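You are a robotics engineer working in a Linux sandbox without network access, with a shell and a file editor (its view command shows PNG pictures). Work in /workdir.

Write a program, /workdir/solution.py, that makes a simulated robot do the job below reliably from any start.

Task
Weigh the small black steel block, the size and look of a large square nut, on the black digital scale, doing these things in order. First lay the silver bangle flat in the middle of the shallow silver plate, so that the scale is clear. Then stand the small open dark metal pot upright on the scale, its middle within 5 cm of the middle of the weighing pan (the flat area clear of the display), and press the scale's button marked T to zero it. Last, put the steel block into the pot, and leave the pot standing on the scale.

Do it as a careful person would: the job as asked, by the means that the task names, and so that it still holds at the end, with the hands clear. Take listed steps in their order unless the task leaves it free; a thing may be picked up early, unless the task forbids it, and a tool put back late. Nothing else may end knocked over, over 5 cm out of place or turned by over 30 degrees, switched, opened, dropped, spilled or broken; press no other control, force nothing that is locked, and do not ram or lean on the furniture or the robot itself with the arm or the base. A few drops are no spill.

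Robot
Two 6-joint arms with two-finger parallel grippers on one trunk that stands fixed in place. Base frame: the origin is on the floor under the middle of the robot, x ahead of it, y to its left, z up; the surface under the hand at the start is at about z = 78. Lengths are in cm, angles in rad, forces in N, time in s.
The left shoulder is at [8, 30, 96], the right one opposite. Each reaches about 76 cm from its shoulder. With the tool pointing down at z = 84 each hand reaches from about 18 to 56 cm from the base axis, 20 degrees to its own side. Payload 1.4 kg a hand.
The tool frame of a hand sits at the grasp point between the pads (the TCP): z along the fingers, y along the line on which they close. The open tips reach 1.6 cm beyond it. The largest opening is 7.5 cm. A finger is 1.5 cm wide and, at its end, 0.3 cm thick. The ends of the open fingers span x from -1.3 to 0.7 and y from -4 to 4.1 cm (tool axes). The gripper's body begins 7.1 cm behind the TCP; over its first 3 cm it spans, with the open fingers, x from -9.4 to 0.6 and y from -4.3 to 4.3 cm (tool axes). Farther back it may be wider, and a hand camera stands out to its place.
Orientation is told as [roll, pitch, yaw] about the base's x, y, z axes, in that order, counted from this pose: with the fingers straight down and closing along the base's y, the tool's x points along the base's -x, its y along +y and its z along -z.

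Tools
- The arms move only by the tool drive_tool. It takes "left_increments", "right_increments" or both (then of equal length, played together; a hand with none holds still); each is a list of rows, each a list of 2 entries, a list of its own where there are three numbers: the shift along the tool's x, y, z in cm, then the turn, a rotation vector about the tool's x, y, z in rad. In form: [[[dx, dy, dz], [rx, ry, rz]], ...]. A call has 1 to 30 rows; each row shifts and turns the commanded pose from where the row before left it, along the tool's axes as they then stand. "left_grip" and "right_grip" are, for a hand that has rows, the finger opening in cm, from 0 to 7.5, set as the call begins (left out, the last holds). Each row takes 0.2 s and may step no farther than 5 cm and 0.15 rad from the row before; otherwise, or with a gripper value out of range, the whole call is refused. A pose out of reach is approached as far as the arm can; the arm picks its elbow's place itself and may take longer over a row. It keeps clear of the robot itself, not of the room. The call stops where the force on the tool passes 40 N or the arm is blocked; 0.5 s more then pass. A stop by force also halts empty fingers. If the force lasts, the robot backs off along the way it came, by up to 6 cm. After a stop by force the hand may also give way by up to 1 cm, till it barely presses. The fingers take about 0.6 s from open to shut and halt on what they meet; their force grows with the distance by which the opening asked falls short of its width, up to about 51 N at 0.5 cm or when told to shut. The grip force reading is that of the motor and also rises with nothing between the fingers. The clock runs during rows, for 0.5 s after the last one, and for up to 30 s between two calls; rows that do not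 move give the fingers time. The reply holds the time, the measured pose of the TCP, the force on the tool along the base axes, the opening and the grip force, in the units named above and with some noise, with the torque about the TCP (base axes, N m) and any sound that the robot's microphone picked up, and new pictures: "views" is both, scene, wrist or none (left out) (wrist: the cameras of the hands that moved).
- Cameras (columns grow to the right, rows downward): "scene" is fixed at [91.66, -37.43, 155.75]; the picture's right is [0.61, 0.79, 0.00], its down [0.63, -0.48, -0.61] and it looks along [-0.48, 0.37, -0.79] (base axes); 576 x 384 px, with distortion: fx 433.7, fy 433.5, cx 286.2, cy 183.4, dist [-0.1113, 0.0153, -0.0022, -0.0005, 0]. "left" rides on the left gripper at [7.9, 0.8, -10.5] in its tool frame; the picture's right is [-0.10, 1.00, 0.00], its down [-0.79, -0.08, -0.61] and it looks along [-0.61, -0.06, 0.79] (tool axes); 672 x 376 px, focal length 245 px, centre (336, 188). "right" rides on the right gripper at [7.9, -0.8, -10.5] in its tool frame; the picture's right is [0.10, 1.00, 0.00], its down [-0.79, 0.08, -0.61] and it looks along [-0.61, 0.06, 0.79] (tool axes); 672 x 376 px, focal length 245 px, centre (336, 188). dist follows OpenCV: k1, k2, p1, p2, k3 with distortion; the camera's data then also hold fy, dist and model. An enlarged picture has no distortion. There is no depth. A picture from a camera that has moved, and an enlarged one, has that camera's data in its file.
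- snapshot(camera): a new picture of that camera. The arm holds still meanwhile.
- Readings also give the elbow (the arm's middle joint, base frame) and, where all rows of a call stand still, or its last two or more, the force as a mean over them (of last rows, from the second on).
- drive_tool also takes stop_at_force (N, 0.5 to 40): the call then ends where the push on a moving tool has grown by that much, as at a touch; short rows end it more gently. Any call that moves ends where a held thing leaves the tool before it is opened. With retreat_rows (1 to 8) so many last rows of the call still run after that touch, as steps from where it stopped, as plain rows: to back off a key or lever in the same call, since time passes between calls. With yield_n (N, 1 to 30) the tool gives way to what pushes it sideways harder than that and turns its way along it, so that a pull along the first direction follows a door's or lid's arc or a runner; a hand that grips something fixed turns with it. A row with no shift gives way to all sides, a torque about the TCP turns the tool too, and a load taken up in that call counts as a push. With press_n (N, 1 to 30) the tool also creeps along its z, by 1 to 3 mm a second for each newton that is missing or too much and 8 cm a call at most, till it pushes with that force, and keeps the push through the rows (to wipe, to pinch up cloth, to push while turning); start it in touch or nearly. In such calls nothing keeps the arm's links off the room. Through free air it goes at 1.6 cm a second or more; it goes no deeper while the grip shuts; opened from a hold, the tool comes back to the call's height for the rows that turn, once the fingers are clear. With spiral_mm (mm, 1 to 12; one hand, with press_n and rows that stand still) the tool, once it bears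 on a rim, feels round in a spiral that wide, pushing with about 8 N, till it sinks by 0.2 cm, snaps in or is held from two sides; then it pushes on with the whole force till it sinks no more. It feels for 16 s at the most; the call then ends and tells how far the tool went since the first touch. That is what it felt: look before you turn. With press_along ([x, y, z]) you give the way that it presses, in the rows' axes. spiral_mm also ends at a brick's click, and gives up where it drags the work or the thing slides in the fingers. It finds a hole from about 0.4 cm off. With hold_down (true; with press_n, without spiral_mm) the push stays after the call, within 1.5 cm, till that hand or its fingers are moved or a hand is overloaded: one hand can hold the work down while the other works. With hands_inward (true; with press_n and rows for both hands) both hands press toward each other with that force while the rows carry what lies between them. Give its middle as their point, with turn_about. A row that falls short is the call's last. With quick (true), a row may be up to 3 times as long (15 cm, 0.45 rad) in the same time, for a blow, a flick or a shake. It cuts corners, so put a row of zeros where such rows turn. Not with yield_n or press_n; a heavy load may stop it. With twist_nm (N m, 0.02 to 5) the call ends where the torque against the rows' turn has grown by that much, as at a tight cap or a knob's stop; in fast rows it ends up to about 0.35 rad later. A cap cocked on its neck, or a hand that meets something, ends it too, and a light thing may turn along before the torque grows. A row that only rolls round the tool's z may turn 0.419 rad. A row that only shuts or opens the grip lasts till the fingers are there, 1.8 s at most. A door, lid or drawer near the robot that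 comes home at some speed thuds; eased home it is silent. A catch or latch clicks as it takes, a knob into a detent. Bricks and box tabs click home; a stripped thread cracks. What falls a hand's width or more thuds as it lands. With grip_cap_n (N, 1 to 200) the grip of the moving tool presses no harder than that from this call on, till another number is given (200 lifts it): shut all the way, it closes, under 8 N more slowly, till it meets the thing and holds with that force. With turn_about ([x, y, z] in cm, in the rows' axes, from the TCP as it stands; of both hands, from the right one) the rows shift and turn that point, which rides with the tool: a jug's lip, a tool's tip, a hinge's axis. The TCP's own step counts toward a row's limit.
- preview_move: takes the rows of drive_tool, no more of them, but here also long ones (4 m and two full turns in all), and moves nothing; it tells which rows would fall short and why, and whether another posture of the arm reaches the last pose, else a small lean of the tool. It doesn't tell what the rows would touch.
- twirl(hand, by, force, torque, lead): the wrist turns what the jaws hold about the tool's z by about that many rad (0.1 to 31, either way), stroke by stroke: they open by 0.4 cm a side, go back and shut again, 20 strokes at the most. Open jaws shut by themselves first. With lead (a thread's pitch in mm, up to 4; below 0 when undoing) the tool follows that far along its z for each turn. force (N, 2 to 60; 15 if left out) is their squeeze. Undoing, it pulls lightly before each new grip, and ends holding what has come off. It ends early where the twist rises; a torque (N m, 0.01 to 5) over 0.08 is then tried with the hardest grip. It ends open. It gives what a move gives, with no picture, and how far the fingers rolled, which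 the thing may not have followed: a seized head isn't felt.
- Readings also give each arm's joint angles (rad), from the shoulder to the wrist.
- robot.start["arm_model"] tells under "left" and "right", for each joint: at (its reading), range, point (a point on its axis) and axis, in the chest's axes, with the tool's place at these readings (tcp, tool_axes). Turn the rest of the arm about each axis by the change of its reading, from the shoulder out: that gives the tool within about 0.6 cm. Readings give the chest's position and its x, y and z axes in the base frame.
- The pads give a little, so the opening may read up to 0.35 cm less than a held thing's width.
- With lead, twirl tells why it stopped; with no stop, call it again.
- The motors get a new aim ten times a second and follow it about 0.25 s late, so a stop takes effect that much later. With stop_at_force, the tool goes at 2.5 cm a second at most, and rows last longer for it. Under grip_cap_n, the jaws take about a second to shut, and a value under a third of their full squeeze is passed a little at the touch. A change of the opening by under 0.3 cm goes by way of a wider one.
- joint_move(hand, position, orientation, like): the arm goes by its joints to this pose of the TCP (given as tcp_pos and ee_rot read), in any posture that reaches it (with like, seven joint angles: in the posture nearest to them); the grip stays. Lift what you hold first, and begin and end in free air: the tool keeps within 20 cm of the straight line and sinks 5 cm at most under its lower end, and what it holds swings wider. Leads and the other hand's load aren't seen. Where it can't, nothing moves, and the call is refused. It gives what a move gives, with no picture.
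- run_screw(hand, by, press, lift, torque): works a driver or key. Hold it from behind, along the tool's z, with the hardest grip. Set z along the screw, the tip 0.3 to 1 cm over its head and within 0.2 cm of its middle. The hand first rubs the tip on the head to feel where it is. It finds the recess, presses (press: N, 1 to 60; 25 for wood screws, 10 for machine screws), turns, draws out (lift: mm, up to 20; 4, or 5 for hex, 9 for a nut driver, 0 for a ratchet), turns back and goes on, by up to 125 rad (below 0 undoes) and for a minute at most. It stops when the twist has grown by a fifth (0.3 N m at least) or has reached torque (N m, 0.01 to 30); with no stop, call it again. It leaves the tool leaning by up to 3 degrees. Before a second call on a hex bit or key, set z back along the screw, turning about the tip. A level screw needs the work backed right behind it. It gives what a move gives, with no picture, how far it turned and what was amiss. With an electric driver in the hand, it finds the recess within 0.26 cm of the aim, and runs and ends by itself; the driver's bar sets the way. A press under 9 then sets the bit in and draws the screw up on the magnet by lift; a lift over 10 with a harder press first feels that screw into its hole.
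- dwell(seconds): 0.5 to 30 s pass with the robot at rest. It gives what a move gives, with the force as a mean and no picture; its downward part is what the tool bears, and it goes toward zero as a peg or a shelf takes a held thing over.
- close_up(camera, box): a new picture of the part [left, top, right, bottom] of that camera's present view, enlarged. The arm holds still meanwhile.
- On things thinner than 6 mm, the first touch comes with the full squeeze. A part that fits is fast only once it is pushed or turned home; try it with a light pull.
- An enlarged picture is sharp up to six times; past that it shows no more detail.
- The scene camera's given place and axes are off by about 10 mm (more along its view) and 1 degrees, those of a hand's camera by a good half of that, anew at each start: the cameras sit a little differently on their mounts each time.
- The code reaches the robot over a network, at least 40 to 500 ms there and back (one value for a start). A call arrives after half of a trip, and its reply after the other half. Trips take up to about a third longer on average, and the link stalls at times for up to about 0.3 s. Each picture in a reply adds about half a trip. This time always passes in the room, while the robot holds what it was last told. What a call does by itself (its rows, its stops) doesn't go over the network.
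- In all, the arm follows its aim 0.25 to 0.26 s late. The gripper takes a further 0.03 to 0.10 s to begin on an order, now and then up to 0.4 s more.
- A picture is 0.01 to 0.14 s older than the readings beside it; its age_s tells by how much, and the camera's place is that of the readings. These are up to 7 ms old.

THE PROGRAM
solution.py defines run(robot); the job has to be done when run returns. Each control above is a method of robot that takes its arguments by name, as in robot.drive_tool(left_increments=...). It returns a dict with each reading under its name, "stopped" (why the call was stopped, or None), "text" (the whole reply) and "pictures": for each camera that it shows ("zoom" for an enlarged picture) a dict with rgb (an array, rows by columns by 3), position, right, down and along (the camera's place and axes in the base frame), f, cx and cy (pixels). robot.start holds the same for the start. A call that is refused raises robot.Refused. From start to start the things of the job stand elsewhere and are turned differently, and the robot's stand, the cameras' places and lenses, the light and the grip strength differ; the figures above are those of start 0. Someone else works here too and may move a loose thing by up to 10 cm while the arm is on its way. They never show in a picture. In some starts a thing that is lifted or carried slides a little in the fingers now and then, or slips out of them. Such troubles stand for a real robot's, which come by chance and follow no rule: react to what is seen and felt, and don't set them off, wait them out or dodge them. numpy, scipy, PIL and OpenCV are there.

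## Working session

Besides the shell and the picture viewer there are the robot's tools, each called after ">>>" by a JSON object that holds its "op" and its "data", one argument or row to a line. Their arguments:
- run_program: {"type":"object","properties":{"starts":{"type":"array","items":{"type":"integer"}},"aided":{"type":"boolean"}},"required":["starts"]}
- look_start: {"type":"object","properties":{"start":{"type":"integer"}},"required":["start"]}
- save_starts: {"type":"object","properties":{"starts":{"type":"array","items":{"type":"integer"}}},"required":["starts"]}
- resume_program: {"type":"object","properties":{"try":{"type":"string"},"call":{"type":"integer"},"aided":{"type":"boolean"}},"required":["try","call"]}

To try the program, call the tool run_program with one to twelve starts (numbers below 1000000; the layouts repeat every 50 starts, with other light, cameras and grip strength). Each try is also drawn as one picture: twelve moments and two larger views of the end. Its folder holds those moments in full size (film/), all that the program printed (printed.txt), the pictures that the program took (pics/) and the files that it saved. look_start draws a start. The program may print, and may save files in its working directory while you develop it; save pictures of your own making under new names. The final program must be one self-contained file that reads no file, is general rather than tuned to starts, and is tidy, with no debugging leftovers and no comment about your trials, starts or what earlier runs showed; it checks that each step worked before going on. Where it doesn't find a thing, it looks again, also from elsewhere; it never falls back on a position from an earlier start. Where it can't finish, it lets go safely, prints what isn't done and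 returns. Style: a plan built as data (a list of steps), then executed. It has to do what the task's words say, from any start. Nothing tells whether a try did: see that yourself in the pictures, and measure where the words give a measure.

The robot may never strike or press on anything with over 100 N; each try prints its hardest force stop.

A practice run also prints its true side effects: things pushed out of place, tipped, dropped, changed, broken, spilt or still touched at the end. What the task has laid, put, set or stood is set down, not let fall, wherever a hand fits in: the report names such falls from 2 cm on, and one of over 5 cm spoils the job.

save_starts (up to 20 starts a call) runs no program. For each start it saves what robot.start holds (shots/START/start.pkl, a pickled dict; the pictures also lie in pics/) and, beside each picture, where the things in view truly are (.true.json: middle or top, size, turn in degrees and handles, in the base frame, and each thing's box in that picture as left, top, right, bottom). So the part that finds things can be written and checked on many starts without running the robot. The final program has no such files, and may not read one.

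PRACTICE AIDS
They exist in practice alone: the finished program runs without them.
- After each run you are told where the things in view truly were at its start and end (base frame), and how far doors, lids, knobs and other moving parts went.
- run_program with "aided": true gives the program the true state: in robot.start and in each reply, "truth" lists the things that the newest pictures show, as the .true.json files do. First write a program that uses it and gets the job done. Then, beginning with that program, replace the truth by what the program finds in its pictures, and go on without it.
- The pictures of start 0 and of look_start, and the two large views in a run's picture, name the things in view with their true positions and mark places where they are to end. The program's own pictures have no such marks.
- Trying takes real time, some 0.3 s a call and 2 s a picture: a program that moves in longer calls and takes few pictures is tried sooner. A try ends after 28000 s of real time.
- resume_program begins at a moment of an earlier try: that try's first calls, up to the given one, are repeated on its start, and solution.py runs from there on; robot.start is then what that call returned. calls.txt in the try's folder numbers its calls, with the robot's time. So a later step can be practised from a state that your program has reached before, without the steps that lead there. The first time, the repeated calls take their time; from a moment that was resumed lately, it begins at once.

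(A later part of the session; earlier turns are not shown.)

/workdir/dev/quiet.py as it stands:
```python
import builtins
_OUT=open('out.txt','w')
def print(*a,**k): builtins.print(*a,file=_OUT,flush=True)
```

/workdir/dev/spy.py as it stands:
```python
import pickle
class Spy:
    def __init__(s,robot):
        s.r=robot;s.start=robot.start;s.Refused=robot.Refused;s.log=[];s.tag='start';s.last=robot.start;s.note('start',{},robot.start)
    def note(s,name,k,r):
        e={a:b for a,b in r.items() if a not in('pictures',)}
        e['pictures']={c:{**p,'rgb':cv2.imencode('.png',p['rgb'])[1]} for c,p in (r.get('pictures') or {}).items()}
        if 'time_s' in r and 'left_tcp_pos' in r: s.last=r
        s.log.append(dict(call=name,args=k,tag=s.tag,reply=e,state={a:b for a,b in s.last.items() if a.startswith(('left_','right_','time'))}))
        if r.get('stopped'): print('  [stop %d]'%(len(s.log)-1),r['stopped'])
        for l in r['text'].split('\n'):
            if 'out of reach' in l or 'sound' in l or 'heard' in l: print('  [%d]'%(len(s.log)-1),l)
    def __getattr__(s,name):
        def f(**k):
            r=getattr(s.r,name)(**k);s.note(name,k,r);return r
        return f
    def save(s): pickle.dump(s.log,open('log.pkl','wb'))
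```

>>> {"op": "run_program", "data": {
  "starts": [100,102,103,106,107,110,114,118],
  "aided": true
}}

```text
start 100: the program ran to its end; ended at 519 s after 407 calls; force stops 0; side effects: none; picture: runs/014_start100/film.png
truly, at the start (base frame, cm): silver bangle middle [48.8, -6.6, 80.1], turned -90.0 degrees; silver plate top [64.3, 19.6, 78.5], turned -101.0 degrees; punch pot middle [59.2, -29.6, 80.7], turned -70.0 degrees; scale pan top [48.8, -6.6, 79.8], turned -90.0 degrees; scale tare button middle [38.4, -12.1, 79.9], slid to -0.0 (shut 0.0, open 0.2); steel die block middle [41.1, 20.7, 78.8], turned 106.0 degrees; scale middle [47.0, -6.6, 78.9], turned -90.0 degrees; middle left upper drawer middle [42.7, -12.5, 63.7], slid to 0.0 (shut 0.0, open 34.0)
truly, at the end (base frame, cm): silver bangle middle [64.7, 19.9, 78.8], turned -42.0 degrees; silver plate top [64.3, 19.9, 78.5], turned -99.0 degrees; punch pot middle [49.0, -6.3, 82.5], turned -36.0 degrees; scale pan top [48.8, -6.6, 79.8], turned -90.0 degrees; scale tare button middle [38.4, -12.1, 79.9], slid to -0.0 (shut 0.0, open 0.2); steel die block middle [47.9, -0.7, 80.9], turned 87.0 degrees; scale middle [47.0, -6.6, 78.9], turned -90.0 degrees; far left upper drawer middle [42.7, 44.5, 63.7], slid to 0.0 (shut 0.0, open 34.0)
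truly, parts that move: scale tare button slides from 0 (shut) to 2 (open) mm: -0 at the start, -0 to 2 on the way, -0 at the end; middle left upper drawer slides from 0 (shut) to 340 (open) mm: 0 at the start, 0 to 0 on the way, 0 at the end; far left upper drawer slides from 0 (shut) to 340 (open) mm: 0 at the start, 0 to 0 on the way, 0 at the end; middle left lower drawer slides from 0 (shut) to 340 (open) mm: 0 at the start, 0 to 0 on the way, 0 at the end; far left lower drawer slides from 0 (shut) to 340 (open) mm: 0 at the start, 0 to 0 on the way, 0 at the end

start 102: the program ran to its end; ended at 540 s after 335 calls; force stops 0; side effects: none; picture: runs/014_start102/film.png
truly, at the start (base frame, cm): silver bangle middle [37.8, -5.0, 80.1], turned -90.0 degrees; silver plate top [45.0, 24.1, 78.5], turned 162.0 degrees; punch pot middle [50.3, -19.2, 80.7], turned -172.0 degrees; scale pan top [37.8, -5.0, 79.8], turned -90.0 degrees; scale tare button middle [27.4, -10.5, 79.9], slid to -0.0 (shut 0.0, open 0.2); steel die block middle [24.2, 11.0, 78.8], turned -86.0 degrees; scale middle [36.0, -5.0, 78.9], turned -90.0 degrees; silver offering plate middle [45.0, 24.1, 78.8], turned 162.0 degrees; middle left upper drawer middle [42.7, -17.5, 63.7], slid to 0.0 (shut 0.0, open 34.0); far left upper drawer middle [42.7, 39.5, 63.7], slid to 0.0 (shut 0.0, open 34.0)
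truly, at the end (base frame, cm): silver bangle middle [45.2, 24.2, 78.8], turned -51.0 degrees; silver plate top [45.0, 24.1, 78.5], turned 162.0 degrees; punch pot middle [38.0, -4.6, 82.5], turned -146.0 degrees; scale pan top [37.8, -5.0, 79.8], turned -90.0 degrees; scale tare button middle [27.4, -10.5, 79.9], slid to -0.0 (shut 0.0, open 0.2); steel die block middle [39.1, -5.6, 81.3], turned -32.0 degrees; silver offering plate middle [45.0, 24.1, 78.8], turned 162.0 degrees; scale middle [36.0, -5.0, 78.9], turned -90.0 degrees; far left upper drawer middle [42.7, 39.5, 63.7], slid to 0.0 (shut 0.0, open 34.0); middle left upper drawer middle [42.7, -17.5, 63.7], slid to 0.0 (shut 0.0, open 34.0)
truly, parts that move: scale tare button slides from 0 (shut) to 2 (open) mm: -0 at the start, -0 to 2 on the way, -0 at the end; middle left upper drawer slides from 0 (shut) to 340 (open) mm: 0 at the start, 0 to 0 on the way, 0 at the end; far left upper drawer slides from 0 (shut) to 340 (open) mm: 0 at the start, 0 to 0 on the way, 0 at the end; middle left lower drawer slides from 0 (shut) to 340 (open) mm: 0 at the start, 0 to 0 on the way, 0 at the end; far left lower drawer slides from 0 (shut) to 340 (open) mm: 0 at the start, 0 to 0 on the way, 0 at the end

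start 103: the program ran to its end; ended at 219 s after 124 calls; force stops 0; side effects: bangle doesn't lie flat; silver bangle was let fall 3 cm into its place; picture: runs/014_start103/film.png
truly, at the start (base frame, cm): silver bangle middle [48.8, -20.1, 80.1], turned -90.0 degrees; silver plate top [66.6, 3.2, 78.5], turned -54.0 degrees; punch pot middle [45.4, -42.3, 80.7], turned 129.0 degrees; scale pan top [48.8, -20.1, 79.8], turned -90.0 degrees; scale tare button middle [38.4, -25.6, 79.9], slid to -0.0 (shut 0.0, open 0.2); steel die block middle [27.7, -10.1, 78.8], turned -158.0 degrees; scale middle [47.0, -20.1, 78.9], turned -90.0 degrees; middle left upper drawer middle [42.7, -17.5, 63.7], slid to 0.0 (shut 0.0, open 34.0)
truly, at the end (base frame, cm): silver bangle middle [64.1, -0.4, 79.3], turned -77.0 degrees; silver plate top [66.6, 3.2, 78.5], turned -54.0 degrees; punch pot middle [45.4, -42.3, 80.7], turned 129.0 degrees; scale pan top [48.8, -20.1, 79.8], turned -90.0 degrees; scale tare button middle [38.4, -25.6, 79.9], slid to -0.0 (shut 0.0, open 0.2); steel die block middle [27.7, -10.1, 78.8], turned -158.0 degrees; scale middle [47.0, -20.1, 78.9], turned -90.0 degrees; far left upper drawer middle [42.7, 39.5, 63.7], slid to 0.0 (shut 0.0, open 34.0)
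truly, parts that move: scale tare button slides from 0 (shut) to 2 (open) mm: -0 at the start, -0 to -0 on the way, -0 at the end; middle left upper drawer slides from 0 (shut) to 340 (open) mm: 0 at the start, 0 to 0 on the way, 0 at the end; far left upper drawer slides from 0 (shut) to 340 (open) mm: 0 at the start, 0 to 0 on the way, 0 at the end; middle left lower drawer slides from 0 (shut) to 340 (open) mm: 0 at the start, 0 to 0 on the way, 0 at the end

start 106: the program ran to its end; ended at 821 s after 552 calls; force stops 0; side effects: none; picture: runs/014_start106/film.png
truly, at the start (base frame, cm): silver bangle middle [51.5, -5.0, 80.1], turned -90.0 degrees; silver plate top [57.6, 22.8, 78.5], turned 22.0 degrees; punch pot middle [54.4, -20.0, 80.7], turned -91.0 degrees; scale pan top [51.5, -5.0, 79.8], turned -90.0 degrees; scale tare button middle [41.1, -10.5, 79.9], slid to -0.0 (shut 0.0, open 0.2); steel die block middle [30.3, 3.7, 78.8], turned -87.0 degrees; scale middle [49.7, -5.0, 78.9], turned -90.0 degrees; middle left upper drawer middle [42.7, -17.5, 63.7], slid to 0.0 (shut 0.0, open 34.0); silver offering plate middle [57.6, 22.8, 78.8], turned 22.0 degrees
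truly, at the end (base frame, cm): silver bangle middle [58.3, 22.1, 78.8], turned -62.0 degrees; silver plate top [57.6, 22.6, 78.5], turned 22.0 degrees; punch pot middle [51.7, -4.8, 82.5], turned -73.0 degrees; scale pan top [51.5, -5.0, 79.8], turned -90.0 degrees; scale tare button middle [41.1, -10.5, 79.9], slid to -0.0 (shut 0.0, open 0.2); steel die block middle [47.3, -2.7, 80.8], turned -178.0 degrees; silver offering plate middle [57.6, 22.6, 78.8], turned 22.0 degrees; middle left upper drawer middle [42.7, -17.5, 63.7], slid to 0.0 (shut 0.0, open 34.0)
truly, parts that move: scale tare button slides from 0 (shut) to 2 (open) mm: -0 at the start, -0 to 2 on the way, -0 at the end; middle left upper drawer slides from 0 (shut) to 340 (open) mm: 0 at the start, 0 to 0 on the way, 0 at the end; far left upper drawer slides from 0 (shut) to 340 (open) mm: 0 at the start, 0 to 0 on the way, 0 at the end; middle left lower drawer slides from 0 (shut) to 340 (open) mm: 0 at the start, 0 to 0 on the way, 0 at the end; far left lower drawer slides from 0 (shut) to 340 (open) mm: 0 at the start, 0 to 0 on the way, 0 at the end

start 107: the program ran to its end; ended at 579 s after 404 calls; force stops 0; side effects: none; picture: runs/014_start107/film.png
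truly, at the start (base frame, cm): silver bangle middle [40.2, 5.0, 80.1], turned -90.0 degrees; silver plate top [45.7, 36.8, 78.5], turned -64.0 degrees; punch pot middle [43.9, -13.7, 80.7], turned -51.0 degrees; scale pan top [40.2, 5.0, 79.8], turned -90.0 degrees; scale tare button middle [29.8, -0.5, 79.9], slid to -0.0 (shut 0.0, open 0.2); steel die block middle [33.2, 16.9, 78.8], turned -2.0 degrees; scale middle [38.4, 5.0, 78.9], turned -90.0 degrees; silver offering plate middle [45.7, 36.8, 78.8], turned -64.0 degrees; middle left upper drawer middle [42.7, -7.5, 63.7], slid to 0.0 (shut 0.0, open 34.0)
truly, at the end (base frame, cm): silver bangle middle [46.0, 37.0, 78.8], turned -40.0 degrees; silver plate top [45.7, 36.9, 78.5], turned -64.0 degrees; punch pot middle [40.1, 5.6, 82.5], turned -33.0 degrees; scale pan top [40.2, 5.0, 79.8], turned -90.0 degrees; scale tare button middle [29.8, -0.5, 79.9], slid to -0.0 (shut 0.0, open 0.2); steel die block middle [40.0, 5.8, 81.3], turned 82.0 degrees; silver offering plate middle [45.7, 36.9, 78.8], turned -64.0 degrees; scale middle [38.4, 5.0, 78.9], turned -90.0 degrees
truly, parts that move: scale tare button slides from 0 (shut) to 2 (open) mm: -0 at the start, -0 to 2 on the way, -0 at the end; middle left upper drawer slides from 0 (shut) to 340 (open) mm: 0 at the start, 0 to 0 on the way, 0 at the end; far left upper drawer slides from 0 (shut) to 340 (open) mm: 0 at the start, 0 to 0 on the way, 0 at the end; middle left lower drawer slides from 0 (shut) to 340 (open) mm: 0 at the start, 0 to 0 on the way, 0 at the end; far left lower drawer slides from 0 (shut) to 340 (open) mm: 0 at the start, 0 to 0 on the way, 0 at the end

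start 110: the program ran to its end; ended at 632 s after 444 calls; force stops 0; side effects: none; picture: runs/014_start110/film.png
truly, at the start (base frame, cm): silver bangle middle [48.8, -13.7, 80.1], turned -90.0 degrees; silver plate top [55.3, 17.6, 78.5], turned 80.0 degrees; punch pot middle [43.3, -35.8, 80.7], turned 20.0 degrees; scale pan top [48.8, -13.7, 79.8], turned -90.0 degrees; scale tare button middle [38.4, -19.2, 79.9], slid to -0.0 (shut 0.0, open 0.2); steel die block middle [36.3, 15.6, 78.8], turned -169.0 degrees; scale middle [47.0, -13.7, 78.9], turned -90.0 degrees; silver offering plate middle [55.3, 17.6, 78.8], turned 80.0 degrees; middle left upper drawer middle [42.7, -12.5, 63.7], slid to 0.0 (shut 0.0, open 34.0)
truly, at the end (base frame, cm): silver bangle middle [55.7, 17.6, 78.8], turned -62.0 degrees; silver plate top [55.3, 17.6, 78.5], turned 80.0 degrees; punch pot middle [48.4, -13.8, 82.5], turned 46.0 degrees; scale pan top [48.8, -13.7, 79.8], turned -90.0 degrees; scale tare button middle [38.4, -19.2, 79.9], slid to -0.0 (shut 0.0, open 0.2); steel die block middle [44.5, -6.9, 80.9], turned 78.0 degrees; scale middle [47.0, -13.7, 78.9], turned -90.0 degrees; silver offering plate middle [55.3, 17.6, 78.8], turned 80.0 degrees
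truly, parts that move: scale tare button slides from 0 (shut) to 2 (open) mm: -0 at the start, -0 to 2 on the way, -0 at the end; middle left upper drawer slides from 0 (shut) to 340 (open) mm: 0 at the start, 0 to 0 on the way, 0 at the end; far left upper drawer slides from 0 (shut) to 340 (open) mm: 0 at the start, 0 to 0 on the way, 0 at the end; middle left lower drawer slides from 0 (shut) to 340 (open) mm: 0 at the start, 0 to 0 on the way, 0 at the end; far left lower drawer slides from 0 (shut) to 340 (open) mm: 0 at the start, 0 to 0 on the way, 0 at the end

start 114: the program ran to its end; ended at 522 s after 374 calls; force stops 0; side effects: none; picture: runs/014_start114/film.png
truly, at the start (base frame, cm): silver bangle middle [41.8, 0.0, 80.1], turned -90.0 degrees; silver plate top [44.5, 29.6, 78.5], turned -139.0 degrees; punch pot middle [42.6, -19.2, 80.7], turned 131.0 degrees; scale pan top [41.8, 0.0, 79.8], turned -90.0 degrees; scale tare button middle [31.4, -5.5, 79.9], slid to -0.0 (shut 0.0, open 0.2); steel die block middle [33.7, 12.1, 78.8], turned 65.0 degrees; scale middle [40.0, 0.0, 78.9], turned -90.0 degrees; silver offering plate middle [44.5, 29.6, 78.8], turned -139.0 degrees; middle left upper drawer middle [42.7, -12.5, 63.7], slid to 0.0 (shut 0.0, open 34.0)
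truly, at the end (base frame, cm): silver bangle middle [44.5, 29.5, 78.8], turned -45.0 degrees; silver plate top [44.6, 29.3, 78.5], turned -139.0 degrees; punch pot middle [39.7, -11.4, 81.6], turned 160.0 degrees; scale pan top [41.8, 0.0, 79.8], turned -90.0 degrees; scale tare button middle [31.4, -5.5, 79.9], slid to -0.0 (shut 0.0, open 0.2); steel die block middle [33.7, 12.1, 78.8], turned 65.0 degrees; silver offering plate middle [44.6, 29.3, 78.8], turned -139.0 degrees; scale middle [40.0, 0.0, 78.9], turned -90.0 degrees
truly, parts that move: scale tare button slides from 0 (shut) to 2 (open) mm: -0 at the start, -0 to -0 on the way, -0 at the end; middle left upper drawer slides from 0 (shut) to 340 (open) mm: 0 at the start, 0 to 0 on the way, 0 at the end; far left upper drawer slides from 0 (shut) to 340 (open) mm: 0 at the start, 0 to 0 on the way, 0 at the end; middle left lower drawer slides from 0 (shut) to 340 (open) mm: 0 at the start, 0 to 0 on the way, 0 at the end; far left lower drawer slides from 0 (shut) to 340 (open) mm: 0 at the start, 0 to 0 on the way, 0 at the end

start 118: the program ran to its end; ended at 326 s after 233 calls; force stops 0; side effects: none; picture: runs/014_start118/film.png
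truly, at the start (base frame, cm): silver bangle middle [43.2, 0.0, 80.1], turned -90.0 degrees; silver plate top [53.1, 33.4, 78.5], turned -111.0 degrees; punch pot middle [58.9, -5.9, 80.7], turned -60.0 degrees; scale pan top [43.2, 0.0, 79.8], turned -90.0 degrees; scale tare button middle [32.8, -5.5, 79.9], slid to -0.0 (shut 0.0, open 0.2); steel die block middle [41.0, 15.1, 78.8], turned -179.0 degrees; scale middle [41.4, 0.0, 78.9], turned -90.0 degrees; silver offering plate middle [53.1, 33.4, 78.8], turned -111.0 degrees; middle left upper drawer middle [47.7, -12.5, 63.7], slid to 0.0 (shut 0.0, open 34.0)
truly, at the end (base frame, cm): silver bangle middle [53.4, 33.3, 78.8], turned -52.0 degrees; silver plate top [53.1, 33.1, 78.5], turned -111.0 degrees; punch pot middle [54.5, -4.1, 81.8], turned -59.0 degrees; scale pan top [43.2, 0.0, 79.8], turned -90.0 degrees; scale tare button middle [32.8, -5.5, 79.9], slid to -0.0 (shut 0.0, open 0.2); steel die block middle [41.0, 15.1, 78.8], turned -179.0 degrees; silver offering plate middle [53.1, 33.1, 78.8], turned -111.0 degrees; scale middle [41.4, 0.0, 78.9], turned -90.0 degrees
truly, parts that move: scale tare button slides from 0 (shut) to 2 (open) mm: -0 at the start, -0 to -0 on the way, -0 at the end; middle left upper drawer slides from 0 (shut) to 340 (open) mm: 0 at the start, 0 to 0 on the way, 0 at the end; middle left lower drawer slides from 0 (shut) to 340 (open) mm: 0 at the start, 0 to 0 on the way, 0 at the end; far left upper drawer slides from 0 (shut) to 340 (open) mm: 0 at the start, 0 to 0 on the way, 0 at the end; far left lower drawer slides from 0 (shut) to 340 (open) mm: 0 at the start, 0 to 0 on the way, 0 at the end
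```

```bash
cd /workdir && ls && wc -l src/*.py && cat dev/build.sh && cat src/a_head.py src/b_see.py
```

```text
dev
pics
runs
shots
solution.py
src
start0
  119 src/a_head.py
  425 src/b_see.py
  194 src/c_arm.py
  554 src/d_job.py
 1292 total
#!/bin/bash
# build.sh dev|final
cd /workdir
python3 - "$1" <<'P'
import sys,glob
parts=[open(f).read().strip('\n') for f in sorted(glob.glob('src/*.py'))]
s='\n\n\n'.join(parts)+'\n'
if sys.argv[1]!='final':
    s+='\n'+''.join(open('dev/'+f).read() for f in ['quiet.py','spy.py']+([sys.argv[1]+'.py'] if sys.argv[1]!='dev' else [])+['trace.py'])
open('solution.py','w').write(s)
compile(s,'solution.py','exec')
P
"""Weigh the steel block: bangle into the plate, pot onto the scale, tare, block into the pot.

The fixed camera finds things roughly and judges the result of each step. The camera on the
working hand then measures them against its own fingertips. Heights are found by touch.
Lengths are in cm, angles in rad.
"""
from collections import Counter
from copy import copy
from dataclasses import dataclass, field, replace
from itertools import islice
from typing import Callable

import cv2
import numpy as np
from scipy.spatial.transform import Rotation

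# The things. Each has its own frame, with the origin under its middle.
TABLE_Z = 78.0
BENCH_MIDDLE, BENCH_RADIUS = np.array([30.0, 0.0, TABLE_Z]), 58.0    # where things are looked for
BENCH_NEAREST, BENCH_FARTHEST = 12.0, 80.0
SCALE_HALF, SCALE_CORNER, SCALE_HEIGHT = np.array([11.0, 8.5]), 2.0, 1.8
PAN_MIDDLE = np.array([1.8, 0.0, SCALE_HEIGHT])
DISPLAY_MIDDLE, DISPLAY_HALF = np.array([-8.6, 0.0, SCALE_HEIGHT]), np.array([1.22, 3.03])
BUTTON_TOP = np.array([-8.6, -5.5, SCALE_HEIGHT + 0.3])
BANGLE_RADIUS, BANGLE_WIRE = 2.95, 0.4
PLATE_RADIUS, PLATE_HEIGHT, WELL_TOP_RADIUS, WELL_RADIUS, WELL_FLOOR = 7.94, 1.5, 5.65, 4.74, 0.5
POT_RADIUS, POT_HEIGHT, POT_WALL, POT_FLOOR = 3.25, 5.45, 0.18, 0.4
BLOCK_HALF, BLOCK_ROUNDING = np.array([1.04, 0.94, 0.82]), 0.4

# The robot.
FINGERS_DOWN = np.diag([-1.0, 1.0, -1.0])
WIDE_OPEN, FINGER_TIP = 7.5, 1.6
UPPER_ARM, FOREARM, WRIST_LINK, SHOULDER_OFFSET, FOREARM_CRANK = 26.4, 25.23, 7.41, 2.0, 0.24
JOINT_PLAY = 0.019           # how far the hand may trail its command in free air, per cm of reach
WRIST_IN_TOOL = np.array([-4.41, 0.0, -16.62])
CAMERA_IN_TOOL, CAMERA_BULK = np.array([8.5, 0.0, -11.3]), 2.6
# The hand's outermost points (tool frame), and the trunk's shelf and shoulder that they must clear.
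HAND_CORNERS = np.array([[8.8, 0.0, -12.2], [0.0, 4.9, -3.0], [0.0, -4.9, -3.0], [-5.7, 4.9, -3.0],
                         [-5.7, -4.9, -3.0], [0.0, 4.0, 1.6], [0.0, -4.0, 1.6]])
SHELF_EDGE, SHOULDER_RADIUS = np.array([11.6, -9.5]), 7.3      # ahead of and above the arm's base
SIGHT_LINE = np.linspace([7.9, 0.0, -10.5], [2.5, 0.0, 2.0], 7)  # from the camera past the fingertips
# Cuts across a finger: tool z, least and greatest tool x, thickness.
FINGER_CUTS = np.array([[1.6, -0.65, 0.6, 0.25], [-0.8, -2.9, 0.65, 0.75],
                        [-4.1, -6.5, 0.7, 2.2], [-5.6, -9.4, 0.75, 2.3]])
SEEN_FINGER_CUTS = FINGER_CUTS - [0.3, 0.0, 0.0, 0.0]    # their outline ends short of the touch
FINGER_MIDLINE = np.array([0.37, 0.0, 0.93])  # halfway between a finger's two slanting edges
UP = np.array([0.0, 0.0, 1.0])

# The pictures.
DETAIL = 11.0                                # pixels per cm in enlarged pictures
NEARBY = 4.0                                 # how far from its last place a thing is first sought
ZERO_TEXT = 1.78                             # "0 g" reaches less far from the display's middle
DARK_LEVEL = 15.0                            # grey level under which contrast counts for less


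class Setback(Exception):
    """An attempt went wrong in a way that a new attempt may put right."""


class Lost(Setback):
    """A thing was looked for everywhere and not found."""


def spin(angle):
    """Rotation about the vertical."""
    return Rotation.from_rotvec(np.multiply.outer(angle, UP)).as_matrix()


def turn(rotvec):
    return Rotation.from_rotvec(rotvec).as_matrix()


def rotvec(matrix):
    return Rotation.from_matrix(matrix).as_rotvec()


def unit(v):
    return v / np.maximum(np.linalg.norm(v, axis=-1, keepdims=True), 1e-9)


def apart(a, b):
    """Horizontal distance."""
    return np.linalg.norm(np.asarray(a)[..., :2] - np.asarray(b)[..., :2], axis=-1)


@dataclass
class Pose:
    p: np.ndarray
    R: np.ndarray = field(default_factory=lambda: np.eye(3))

    def to_world(self, points):
        return points @ self.R.T + self.p

    def to_local(self, points):
        return (points - self.p) @ self.R

    def __matmul__(self, other):
        return Pose(self.to_world(other.p), self.R @ other.R)

    @property
    def inverse(self):
        return Pose(-self.p @ self.R, self.R.T)

    def shifted(self, by):
        return Pose(self.p + by, self.R)

    def toward(self, other, part):
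        return Pose(self.p + part * (other.p - self.p),
                    self.R @ turn(part * rotvec(self.R.T @ other.R)))

    @property
    def yaw(self):
        return np.arctan2(self.R[1, 0], self.R[0, 0])

    @property
    def tilt(self):
        return np.arccos(np.clip(self.R[2, 2], -1.0, 1.0))


# ---------------------------------------------------------------------------------------------
# Seeing: outlines of known shapes are searched for in a picture, then fitted to its edges
# ---------------------------------------------------------------------------------------------

class View:
    """A picture with its camera. Pixels marked as hidden are left out of all measuring."""

    def __init__(self, picture, eye=None):
        axes = np.column_stack([picture[k] for k in ("right", "down", "along")])
        self.eye = eye or Pose(np.array(picture["position"], float), axes)
        self.focal = np.array([picture["f"], picture.get("fy", picture["f"])])
        self.centre = np.array([picture["cx"], picture["cy"]]) - 0.5
        self.dist = picture.get("dist")
        self.grey = cv2.GaussianBlur(np.asarray(picture["rgb"], np.float32).mean(2), (0, 0), 0.7)
        self.hidden = np.zeros(self.grey.shape, np.uint8)

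    def project(self, points):
        local = self.eye.to_local(points)
        xy = local[..., :2] / np.maximum(local[..., 2:], 0.5)
        if self.dist is not None:
            k1, k2, p1, p2, k3 = self.dist
            r2 = np.minimum((xy ** 2).sum(-1, keepdims=True), 2.0)
            xy = (xy * (1 + r2 * (k1 + r2 * (k2 + r2 * k3)) + 2 * (xy @ [p2, p1])[..., None])
                  + r2 * [p2, p1])
        return xy * self.focal + self.centre

    def pixels_per_cm(self, point):
        return self.focal[0] / max(self.eye.to_local(point)[2], 5.0)

    @staticmethod
    def sample(image, pixels, outside=0.0):
        maps = pixels.reshape(-1, pixels.shape[-2], 2).astype(np.float32)
        values = cv2.remap(image, maps, None, cv2.INTER_LINEAR, borderValue=outside)
        return values.reshape(pixels.shape[:-1] + image.shape[2:])

    def shows(self, pixels):
        return self.sample(self.hidden, pixels, 255) == 0

    def without(self, *bodies):
        """The same view with convex bodies, given by points in space, hidden."""
        view = copy(self)
        view.hidden = self.hidden.copy()
        for points in bodies:
            hull = cv2.convexHull(np.clip(self.project(points), -2000, 2000).astype(np.int32))
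            cv2.fillConvexPoly(view.hidden, hull, 255)
            cv2.polylines(view.hidden, [hull], True, 255, 4)
        return view

    def edge_field(self, blur, contrast):
        """Per pixel the direction of the brightness step, and the same with the angle doubled."""
        light = np.log(self.grey + DARK_LEVEL)
        step = np.gradient(light, axis=1) + 1j * np.gradient(light, axis=0)
        size = np.abs(step) + 1e-6
        crest = size / cv2.dilate(size, np.ones((3, 3), np.uint8))
        weight = size ** 2 / (size ** 2 + (0.7 * contrast) ** 2) * crest ** 4 * (self.hidden == 0)
        single, double = weight * step / size, weight * (step / size) ** 2
        layers = np.dstack([single.real, single.imag, double.real, double.imag])
        return cv2.GaussianBlur(layers.astype(np.float32), (0, 0), blur) * blur


@dataclass
class Edges:
    """Points on a thing's visible edges, in its own frame."""
    points: np.ndarray
    along: np.ndarray        # direction of the edge
    outward: np.ndarray      # tells which side of it is the outside
    sign: np.ndarray         # 1: brighter outside, -1: darker outside, 0: either
    weight: np.ndarray

    @staticmethod
    def of(points, along, outward, sign, weight=1.0):
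        ones = np.ones(len(points))
        return Edges(points, along * ones[:, None], outward * ones[:, None], sign * ones, weight * ones)

    def __add__(self, other):
        return Edges(*(np.concatenate(pair) for pair in zip(vars(self).values(), vars(other).values())))

    def __getitem__(self, chosen):
        return Edges(*(values[chosen] for values in vars(self).values()))

    def in_picture(self, view, pose):
        """The points' pixels and the edges' outward normals there."""
        pixels, ahead, outside = (view.project(pose.to_world(self.points + 0.02 * way))
                                  for way in (0.0, self.along, self.outward))
        normals = unit((ahead - pixels)[:, ::-1] * [1, -1])
        return pixels, normals * np.where(((outside - pixels) * normals).sum(1) < 0, -1, 1)[:, None]


def spokes(count):
    angles = (np.arange(count) + 0.5) * 2 * np.pi / count
    return np.column_stack([np.cos(angles), np.sin(angles), np.zeros(count)])


def circle_edges(radius, height, sign, weight=1.0, count=40):
    out = spokes(count)
    return Edges.of(radius * out + height * UP, np.cross(UP, out), out, sign, weight)


def polygon_edges(corners, sign, count):
    """Edges round a convex polygon in space, at even distances."""
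    sides = np.roll(corners, -1, axis=0) - corners
    ends = np.cumsum(np.linalg.norm(sides, axis=1))
    spots = (np.arange(count) + 0.5) * ends[-1] / count
    side = np.searchsorted(ends, spots)
    along = unit(sides[side])
    points = corners[side] + sides[side] - (ends[side] - spots)[:, None] * along
    return Edges.of(points, along, unit(points - corners.mean(0)), sign)


def silhouette(body, eye, sign, count):
    """The outline of a convex body, given by points, as seen from the eye."""
    ahead = unit(body.mean(0) - eye)
    across = np.linalg.svd(ahead[None])[2][1:]
    rays = body - eye
    flat = rays @ across.T / np.maximum(rays @ ahead, 0.5)[:, None]
    hull = cv2.convexHull((1000 * flat).astype(np.float32), returnPoints=False)[:, 0]
    return polygon_edges(body[hull], sign, count)


def rounded_rectangle(half, radius, height=0.0):
    out = spokes(32)
    return np.sign(out) * [*(half - radius), 0.0] + radius * out + height * UP


SCALE_TOP = rounded_rectangle(SCALE_HALF, SCALE_CORNER, SCALE_HEIGHT - 0.05)
DISPLAY = DISPLAY_MIDDLE + np.array([[1, 1, 0], [-1, 1, 0], [-1, -1, 0], [1, -1, 0]]) * [*DISPLAY_HALF, 0]
SCALE_FRONT = np.vstack([DISPLAY, BUTTON_TOP + spokes(8)])


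def scale_edges(eye, dark_ground):
    rim = polygon_edges(SCALE_TOP, 1, 110)
    out = np.cross(rim.along, UP)
    facing = ((eye - rim.points) * out).sum(1) > 0
    rim.points[facing, 2] = 0.3
    rim.weight[facing] = 0.15
    return rim + polygon_edges(DISPLAY, -1, 40)


BANGLE_BODY = np.vstack([(BANGLE_RADIUS + BANGLE_WIRE) * spokes(12) + height * UP
                         for height in (0.0, 2 * BANGLE_WIRE)])


def wire_edges(eye, height, half, sign, weight=1.0):
    """Both edges of a band that runs round the bangle, given by its half width and half height."""
    wire = circle_edges(BANGLE_RADIUS, height, sign, weight, 36)
    sight = unit(eye - wire.points)
    across = unit(np.cross(wire.along, sight))
    half = np.array(half)[[0, 0, 1]]
    inner, outer = (replace(wire, points=wire.points + side * half * unit(half * across),
                            outward=side * across) for side in (-1, 1))
    return outer + inner[np.abs((wire.along * sight).sum(1)) < 0.8]


def bangle_edges(eye, dark_ground):
    """The wire's upper side is bright on dark ground. On light ground it is dark with a gleam."""
    if dark_ground:
        return wire_edges(eye, 0.59, (0.29, 0.12), -1)
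    return wire_edges(eye, 0.78, (0.13, 0.12), -1) + wire_edges(eye, 0.44, (0.4, 0.45), 1, 0.6)


def plate_edges(eye, dark_ground):
    floor = circle_edges(WELL_RADIUS, 0.8, 0, 0.5, 36)
    in_sight = (unit(eye - floor.points) * (UP - floor.outward)).sum(1) > 0.1
    return (circle_edges(PLATE_RADIUS, PLATE_HEIGHT, 0, count=60) + floor[in_sight]
            + circle_edges(WELL_TOP_RADIUS, 1.17, 0, 0.3, 30))


POT_BODY = np.vstack([POT_RADIUS * spokes(48) + height * UP for height in (0.1, POT_HEIGHT)])


def pot_edges(eye, dark_ground):
    wall = silhouette(POT_BODY, eye, 0 if dark_ground else 1, 70)
    mouth = circle_edges(POT_RADIUS - POT_WALL, POT_HEIGHT, 1)
    if dark_ground:
        wall.weight[:] = 0.3
        return (mouth + circle_edges(POT_RADIUS + 0.05, POT_HEIGHT, -1, 0.6, 37)
                + wall[np.abs(wall.points[:, 2] - POT_HEIGHT / 2) < 2.5])
    wall.weight[wall.points[:, 2] < 0.2] = 0.2
    mouth.weight[:] = 0.5
    return wall + mouth[mouth.outward @ unit(eye * [1, 1, 0]) > 0.2]


BLOCK_SECTION = rounded_rectangle(BLOCK_HALF[1:], BLOCK_ROUNDING)[:, :2] + [0.0, BLOCK_HALF[2]]
BLOCK_BODY = np.vstack([np.insert(BLOCK_SECTION, 0, end * BLOCK_HALF[0], axis=1) for end in (-1, 1)])


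def block_edges(eye, dark_ground):
    """The block's outline, less its foot, which mirrors the ground. On dark ground its top is bright."""
    outline = silhouette(np.maximum(BLOCK_BODY, [-np.inf, -np.inf, 0.2]), eye, 0 if dark_ground else 1, 40)
    outline.weight[outline.points[:, 2] < 0.25] = 0.5
    if dark_ground:
        outline.weight *= 0.4
        return polygon_edges(rounded_rectangle(BLOCK_HALF[:2] + 0.02, 0.1, 1.5), -1, 32) + outline[outline.points[:, 2] < 1.2]
    return outline


def finger_corners(opening, side, cuts):
    return np.array([[x, side * (opening / 2 + y), z] for z, back, front, thick in cuts
                     for x in (back, front) for y in (0.0, thick)])


def finger_edges(eye, dark_ground):
    """The outlines of the ends of the open fingers, in the tool frame."""
    outlines = [silhouette(finger_corners(WIDE_OPEN, side, SEEN_FINGER_CUTS[:2]), eye, 1, 90)
                for side in (-1, 1)]
    both = outlines[0] + outlines[1]
    return both[both.points[:, 2] > SEEN_FINGER_CUTS[1, 0] + 0.2]


@dataclass
class Shape:
    edges: Callable          # (eye in the thing's frame, on dark ground) -> Edges
    size: float              # half its width
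    grid: float              # step of the search
    contrast: float          # relative change of brightness per pixel that makes a clear edge
    enough: float            # part of the edges in view that must be found
    slant: float             # how far its look may correct the slant of the hand
    supports: tuple = ()     # what it may rest on, other than the bench
    yaws: tuple = (0.0,)     # turns to be searched
    trust: float = 0.0       # how much less is enough at the place where it was last seen


SHAPES = {
    "scale": Shape(scale_edges, 14.0, 1.0, 0.08, 0.6, 0.05, (),
                   tuple(np.radians(np.arange(-90, 90, 7.5)))),
    "plate": Shape(plate_edges, 8.0, 0.5, 0.025, 0.55, 0.03),
    "pot": Shape(pot_edges, 5.0, 0.3, 0.04, 0.52, 0.03, ("scale",)),
    "bangle": Shape(bangle_edges, 3.5, 0.25, 0.05, 0.48, 0.005, ("scale", "plate")),
    "block": Shape(block_edges, 1.5, 0.2, 0.08, 0.68, 0.002, ("plate", "scale"),
                   tuple(np.radians(np.arange(0, 180, 30))), 0.16),
}
FINGERS = Shape(finger_edges, 4.0, 0.2, 0.1, 0.8, 0.005)


@dataclass
class Match:
    pose: Pose               # the thing, on the ground as assumed
    lift: float              # how much higher it appears
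    slant: np.ndarray        # how it appears turned about the pivot
    apparent: Pose           # the thing with both of these applied
    found: float             # part of the visible edges that were found
    visible: float           # part of the edges that are in view

    @property
    def merit(self):
        return self.found * min(self.visible / 0.4, 1.0) * (0.9 + 0.1 * self.visible)


def nearest_edges(view, pixels, normals, sign, reach, contrast):
    """For each point: how far along its normal the best fitting edge lies, and how clear it is."""
    offsets = np.arange(-np.ceil(reach) - 1, np.ceil(reach) + 1.1, 0.5)
    lines = pixels[:, None] + offsets[:, None] * normals[:, None]
    sideways = normals[:, None, ::-1] * [1, -1]
    grey = np.mean([view.sample(view.grey, lines + k * sideways) for k in (-1, 0, 1)], axis=0)
    slope = (grey[:, 2:] - grey[:, :-2])
    slope = np.where(sign[:, None] == 0, np.abs(slope), sign[:, None] * slope)
    shown = view.shows(lines)
    strength = (slope / (grey[:, 1:-1] + DARK_LEVEL) * (shown[:, 2:] & shown[:, :-2]))[:, 1:-1]
    before, here, after = slope[:, :-2], slope[:, 1:-1], slope[:, 2:]
    crest = (here >= before) & (here > after) & (strength > 0)
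    offsets = offsets[2:-2] + crest * 0.25 * (before - after) / np.minimum(before - 2 * here + after, -1e-6)
    clearness = crest * strength ** 2 / (strength ** 2 + (0.5 * contrast) ** 2)
    merit = clearness * np.abs(strength) ** 0.25 * np.exp(-(offsets / reach) ** 2)
    best = np.arange(len(pixels)), merit.argmax(1)
    return offsets[best], clearness[best]


@dataclass
class Doubt:
    """How far off the camera may be: in height, and in slant about a pivot."""
    height: float = 0.001
    slant: float = 0.001
    pivot: np.ndarray = None

    @property
    def lifts(self):
        return np.arange(-2, 3) * self.height if self.height > 0.3 else np.zeros(1)


def fit(view, shape, guess, lift, dark_ground, doubt):
    """Fit a shape to the picture's edges."""
    spin_doubt = 3.0 if len(shape.yaws) > 1 else 0.005
    prior = 1 / np.array([100.0, 100.0, doubt.height, doubt.slant, doubt.slant, spin_doubt])
    pivot = guess.p if doubt.pivot is None else doubt.pivot
    scale = view.pixels_per_cm(guess.p)

    def placed(x):
        tipped = turn([x[3], x[4], 0.0])
        return Pose(tipped @ (guess.p + x[:3] - pivot) + pivot, tipped @ spin(x[5]) @ guess.R)

    x = np.array([0.0, 0.0, lift, 0.0, 0.0, 0.0])
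    finest = max(2.0, 0.1 * scale)
    for reach in np.geomspace(max(2.0 * shape.grid * scale, finest), finest, 6):
        edges = shape.edges(placed(x).to_local(view.eye.p), dark_ground)
        pixels, normals = edges.in_picture(view, placed(x))
        offsets, clearness = nearest_edges(view, pixels, normals, edges.sign, reach, shape.contrast)
        slopes = np.column_stack([
            ((view.project(placed(x + 1e-3 * axis).to_world(edges.points)) - pixels) * normals).sum(1)
            for axis in np.eye(6)]) / 1e-3
        change = np.zeros(6)
        for width in reach * np.array([1.0, 0.6, 0.4, 0.3]):
            miss = offsets - slopes @ change
            weight = clearness * edges.weight / (1 + (miss / width) ** 2) ** 2 / (0.7 * reach) ** 2
            change = np.linalg.solve(slopes.T @ (slopes * weight[:, None]) + np.diag(prior ** 2),
                                     slopes.T @ (weight * offsets) - prior ** 2 * x)
        x = x + change
    visible = view.shows(pixels) * edges.weight
    hit = clearness * np.exp(-(np.abs(miss) / (0.75 * finest)) ** 3)
    return Match(Pose(guess.p + x[:3] * [1, 1, 0], spin(x[5]) @ guess.R), x[2],
                 np.array([x[3], x[4], 0.0]), placed(x),
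                 (hit * visible).sum() / max(visible.sum(), 1e-6), visible.sum() / edges.weight.sum())


def scan(view, shape, spots, dark_ground, count):
    """Those of the spots, with their turns, at which the shape's outline matches best."""
    scores, turns = np.full(len(spots), -np.inf), np.zeros(len(spots))
    tile = 0.25 * np.linalg.norm(spots.mean(0) - view.eye.p)
    tiles = np.unique(np.floor(spots[:, :2] / tile), axis=0, return_inverse=True)[1].ravel()
    field_ = view.edge_field(max(1.0, 0.7 * shape.grid * view.pixels_per_cm(spots.mean(0))), shape.contrast)
    for members in (np.flatnonzero(tiles == k) for k in range(tiles.max() + 1)):
        for yaw in shape.yaws:
            middle = Pose(spots[members].mean(0), spin(yaw))
            edges = shape.edges(middle.to_local(view.eye.p), dark_ground)
            edges = edges[::max(len(edges.points) // 36, 1)]
            nx, ny = edges.in_picture(view, middle)[1].T
            signed, either = 0.6 * edges.sign, 1 - 0.6 * np.abs(edges.sign)
            pattern = np.column_stack([signed * nx, signed * ny, either * (nx * nx - ny * ny), either * 2 * nx * ny])
            pixels = view.project(spots[members, None] + edges.points @ middle.R.T)
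            votes = np.einsum("sek,ek->se", view.sample(field_, pixels), pattern)
            sides = np.eye(4)[np.round(np.arctan2(ny, nx) / (np.pi / 2)).astype(int)]
            score = np.sqrt(np.maximum(votes * edges.weight / edges.weight.sum() @ sides, 0.0)).sum(1)
            better = score > scores[members]
            scores[members[better]], turns[members[better]] = score[better], yaw
    guesses = []
    while len(guesses) < count and scores.max() > 0:
        best = scores.argmax()
        guesses.append(Pose(spots[best], spin(turns[best])))
        scores[np.linalg.norm(spots - spots[best], axis=1) < max(0.3 * shape.size, 0.8)] = -np.inf
    return guesses


def grid(*axes):
    return [values.ravel() for values in np.meshgrid(*axes, indexing="ij")]


def spots_around(point, radius, step, lifts=(0.0,)):
    offsets = np.column_stack(grid(*[np.arange(-radius, radius + step / 2, step)] * 2, lifts))
    return point + offsets[apart(offsets, [0, 0]) <= radius]


def surface_height(things, points, margin=0.0):
    """Height of the bench or of the things on it under points, the things grown by a margin."""
    height = np.full(points.shape[:-1], TABLE_Z)
    for name, pose in things.items():
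        if name == "scale":
            inside = (np.abs(pose.to_local(points)[..., :2]) < SCALE_HALF + margin).all(-1)
            top = SCALE_HEIGHT
        else:
            radius, top = {"plate": (PLATE_RADIUS, PLATE_HEIGHT), "pot": (POT_RADIUS, POT_HEIGHT),
                           "bangle": (BANGLE_RADIUS + BANGLE_WIRE, 2 * BANGLE_WIRE),
                           "block": (1.4, 2 * BLOCK_HALF[2])}[name]
            distance = apart(points, pose.p)
            inside = distance < radius + margin
            if name == "plate":
                top = np.interp(distance + margin, [WELL_RADIUS, WELL_TOP_RADIUS], [WELL_FLOOR, top])
        height = np.where(inside, np.maximum(height, pose.p[2] + top), height)
    return height


def on_scale(feet):
    return feet[..., 2] > TABLE_Z + SCALE_HEIGHT - 0.1


def search(view, name, things, around, radius, doubt=Doubt(), count=3):
    """Matches for a thing within a radius, the best first. The other things are taken as known.

    The block is sought on the scale only if it is thought to be there, and then nowhere else.
    """
    shape = SHAPES[name]
    if name == "scale" and name in things:
        shape = replace(shape, yaws=tuple(things[name].yaw + np.radians(np.arange(-15, 16, 7.5))))
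    supports = {other: things[other] for other in shape.supports if other in things}
    spots = spots_around(around, radius, max(shape.grid, 1.3 / view.pixels_per_cm(around)))
    spots[:, 2] = surface_height(supports, spots)
    pixels = view.project(spots)
    spots = spots[((pixels > -40) & (pixels < np.add(view.grey.shape[::-1], 40))).all(1)
                  & (spots[:, 0] > BENCH_NEAREST) & (spots[:, 0] < BENCH_FARTHEST)]
    if name != "pot" and "pot" in things:
        view = view.without(things["pot"].to_world(POT_BODY))
    grounds = (False, True)
    if name == "block" and "scale" in things:
        grounds = (name in things and on_scale(things[name].p),)
        view = view.without(things["scale"].to_world(SCALE_FRONT if grounds[0] else SCALE_TOP))
    matches = [fit(view, shape, guess.shifted(-lift * UP), lift, dark, doubt)
               for dark in grounds if (on_scale(spots) == dark).any() for lift in doubt.lifts
               for guess in scan(view, shape, spots[on_scale(spots) == dark] + lift * UP, dark, count)]
    return sorted(matches, key=lambda match: -match.merit)


def best_match(view, name, things, around, radius, doubt=Doubt()):
    """The best match close by. Unless it is a clear one, a clearly better one farther off wins."""
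    shape = SHAPES[name]
    best, to_beat = None, shape.enough
    for reach in sorted({min(NEARBY, radius), radius}):
        for match in search(view, name, things, around, reach, doubt)[:1]:
            expected = not best and name in things and apart(match.pose.p, things[name].p) < 1.5
            if match.merit + expected * shape.trust > to_beat:
                best, to_beat = match, max(match.merit, shape.enough) + 0.12
        if to_beat > 0.92:
            break
    return best


def shows_zero(view, scale):
    """Whether the display's centred text is as short as "0 g". None where it cannot be read."""
    x, y = np.meshgrid(*(np.arange(0.25 - half, half - 0.2, 0.08) for half in DISPLAY_HALF), indexing="ij")
    pixels = view.project(scale.to_world(DISPLAY_MIDDLE + np.dstack([x, y, 0 * x])))
    grey = view.sample(view.grey, pixels)
    ink = (1 - grey / (cv2.morphologyEx(grey, cv2.MORPH_CLOSE, np.ones((13, 13))) + 1)).max(0)
    if not view.shows(pixels).all() or ink.max() < 0.15:
        return None
    text = y[0, ink > 0.4 * ink.max()]
    if abs(text[0] + text[-1]) > 0.8:
        return None
    return bool(text[-1] - text[0] < 2 * ZERO_TEXT)
```

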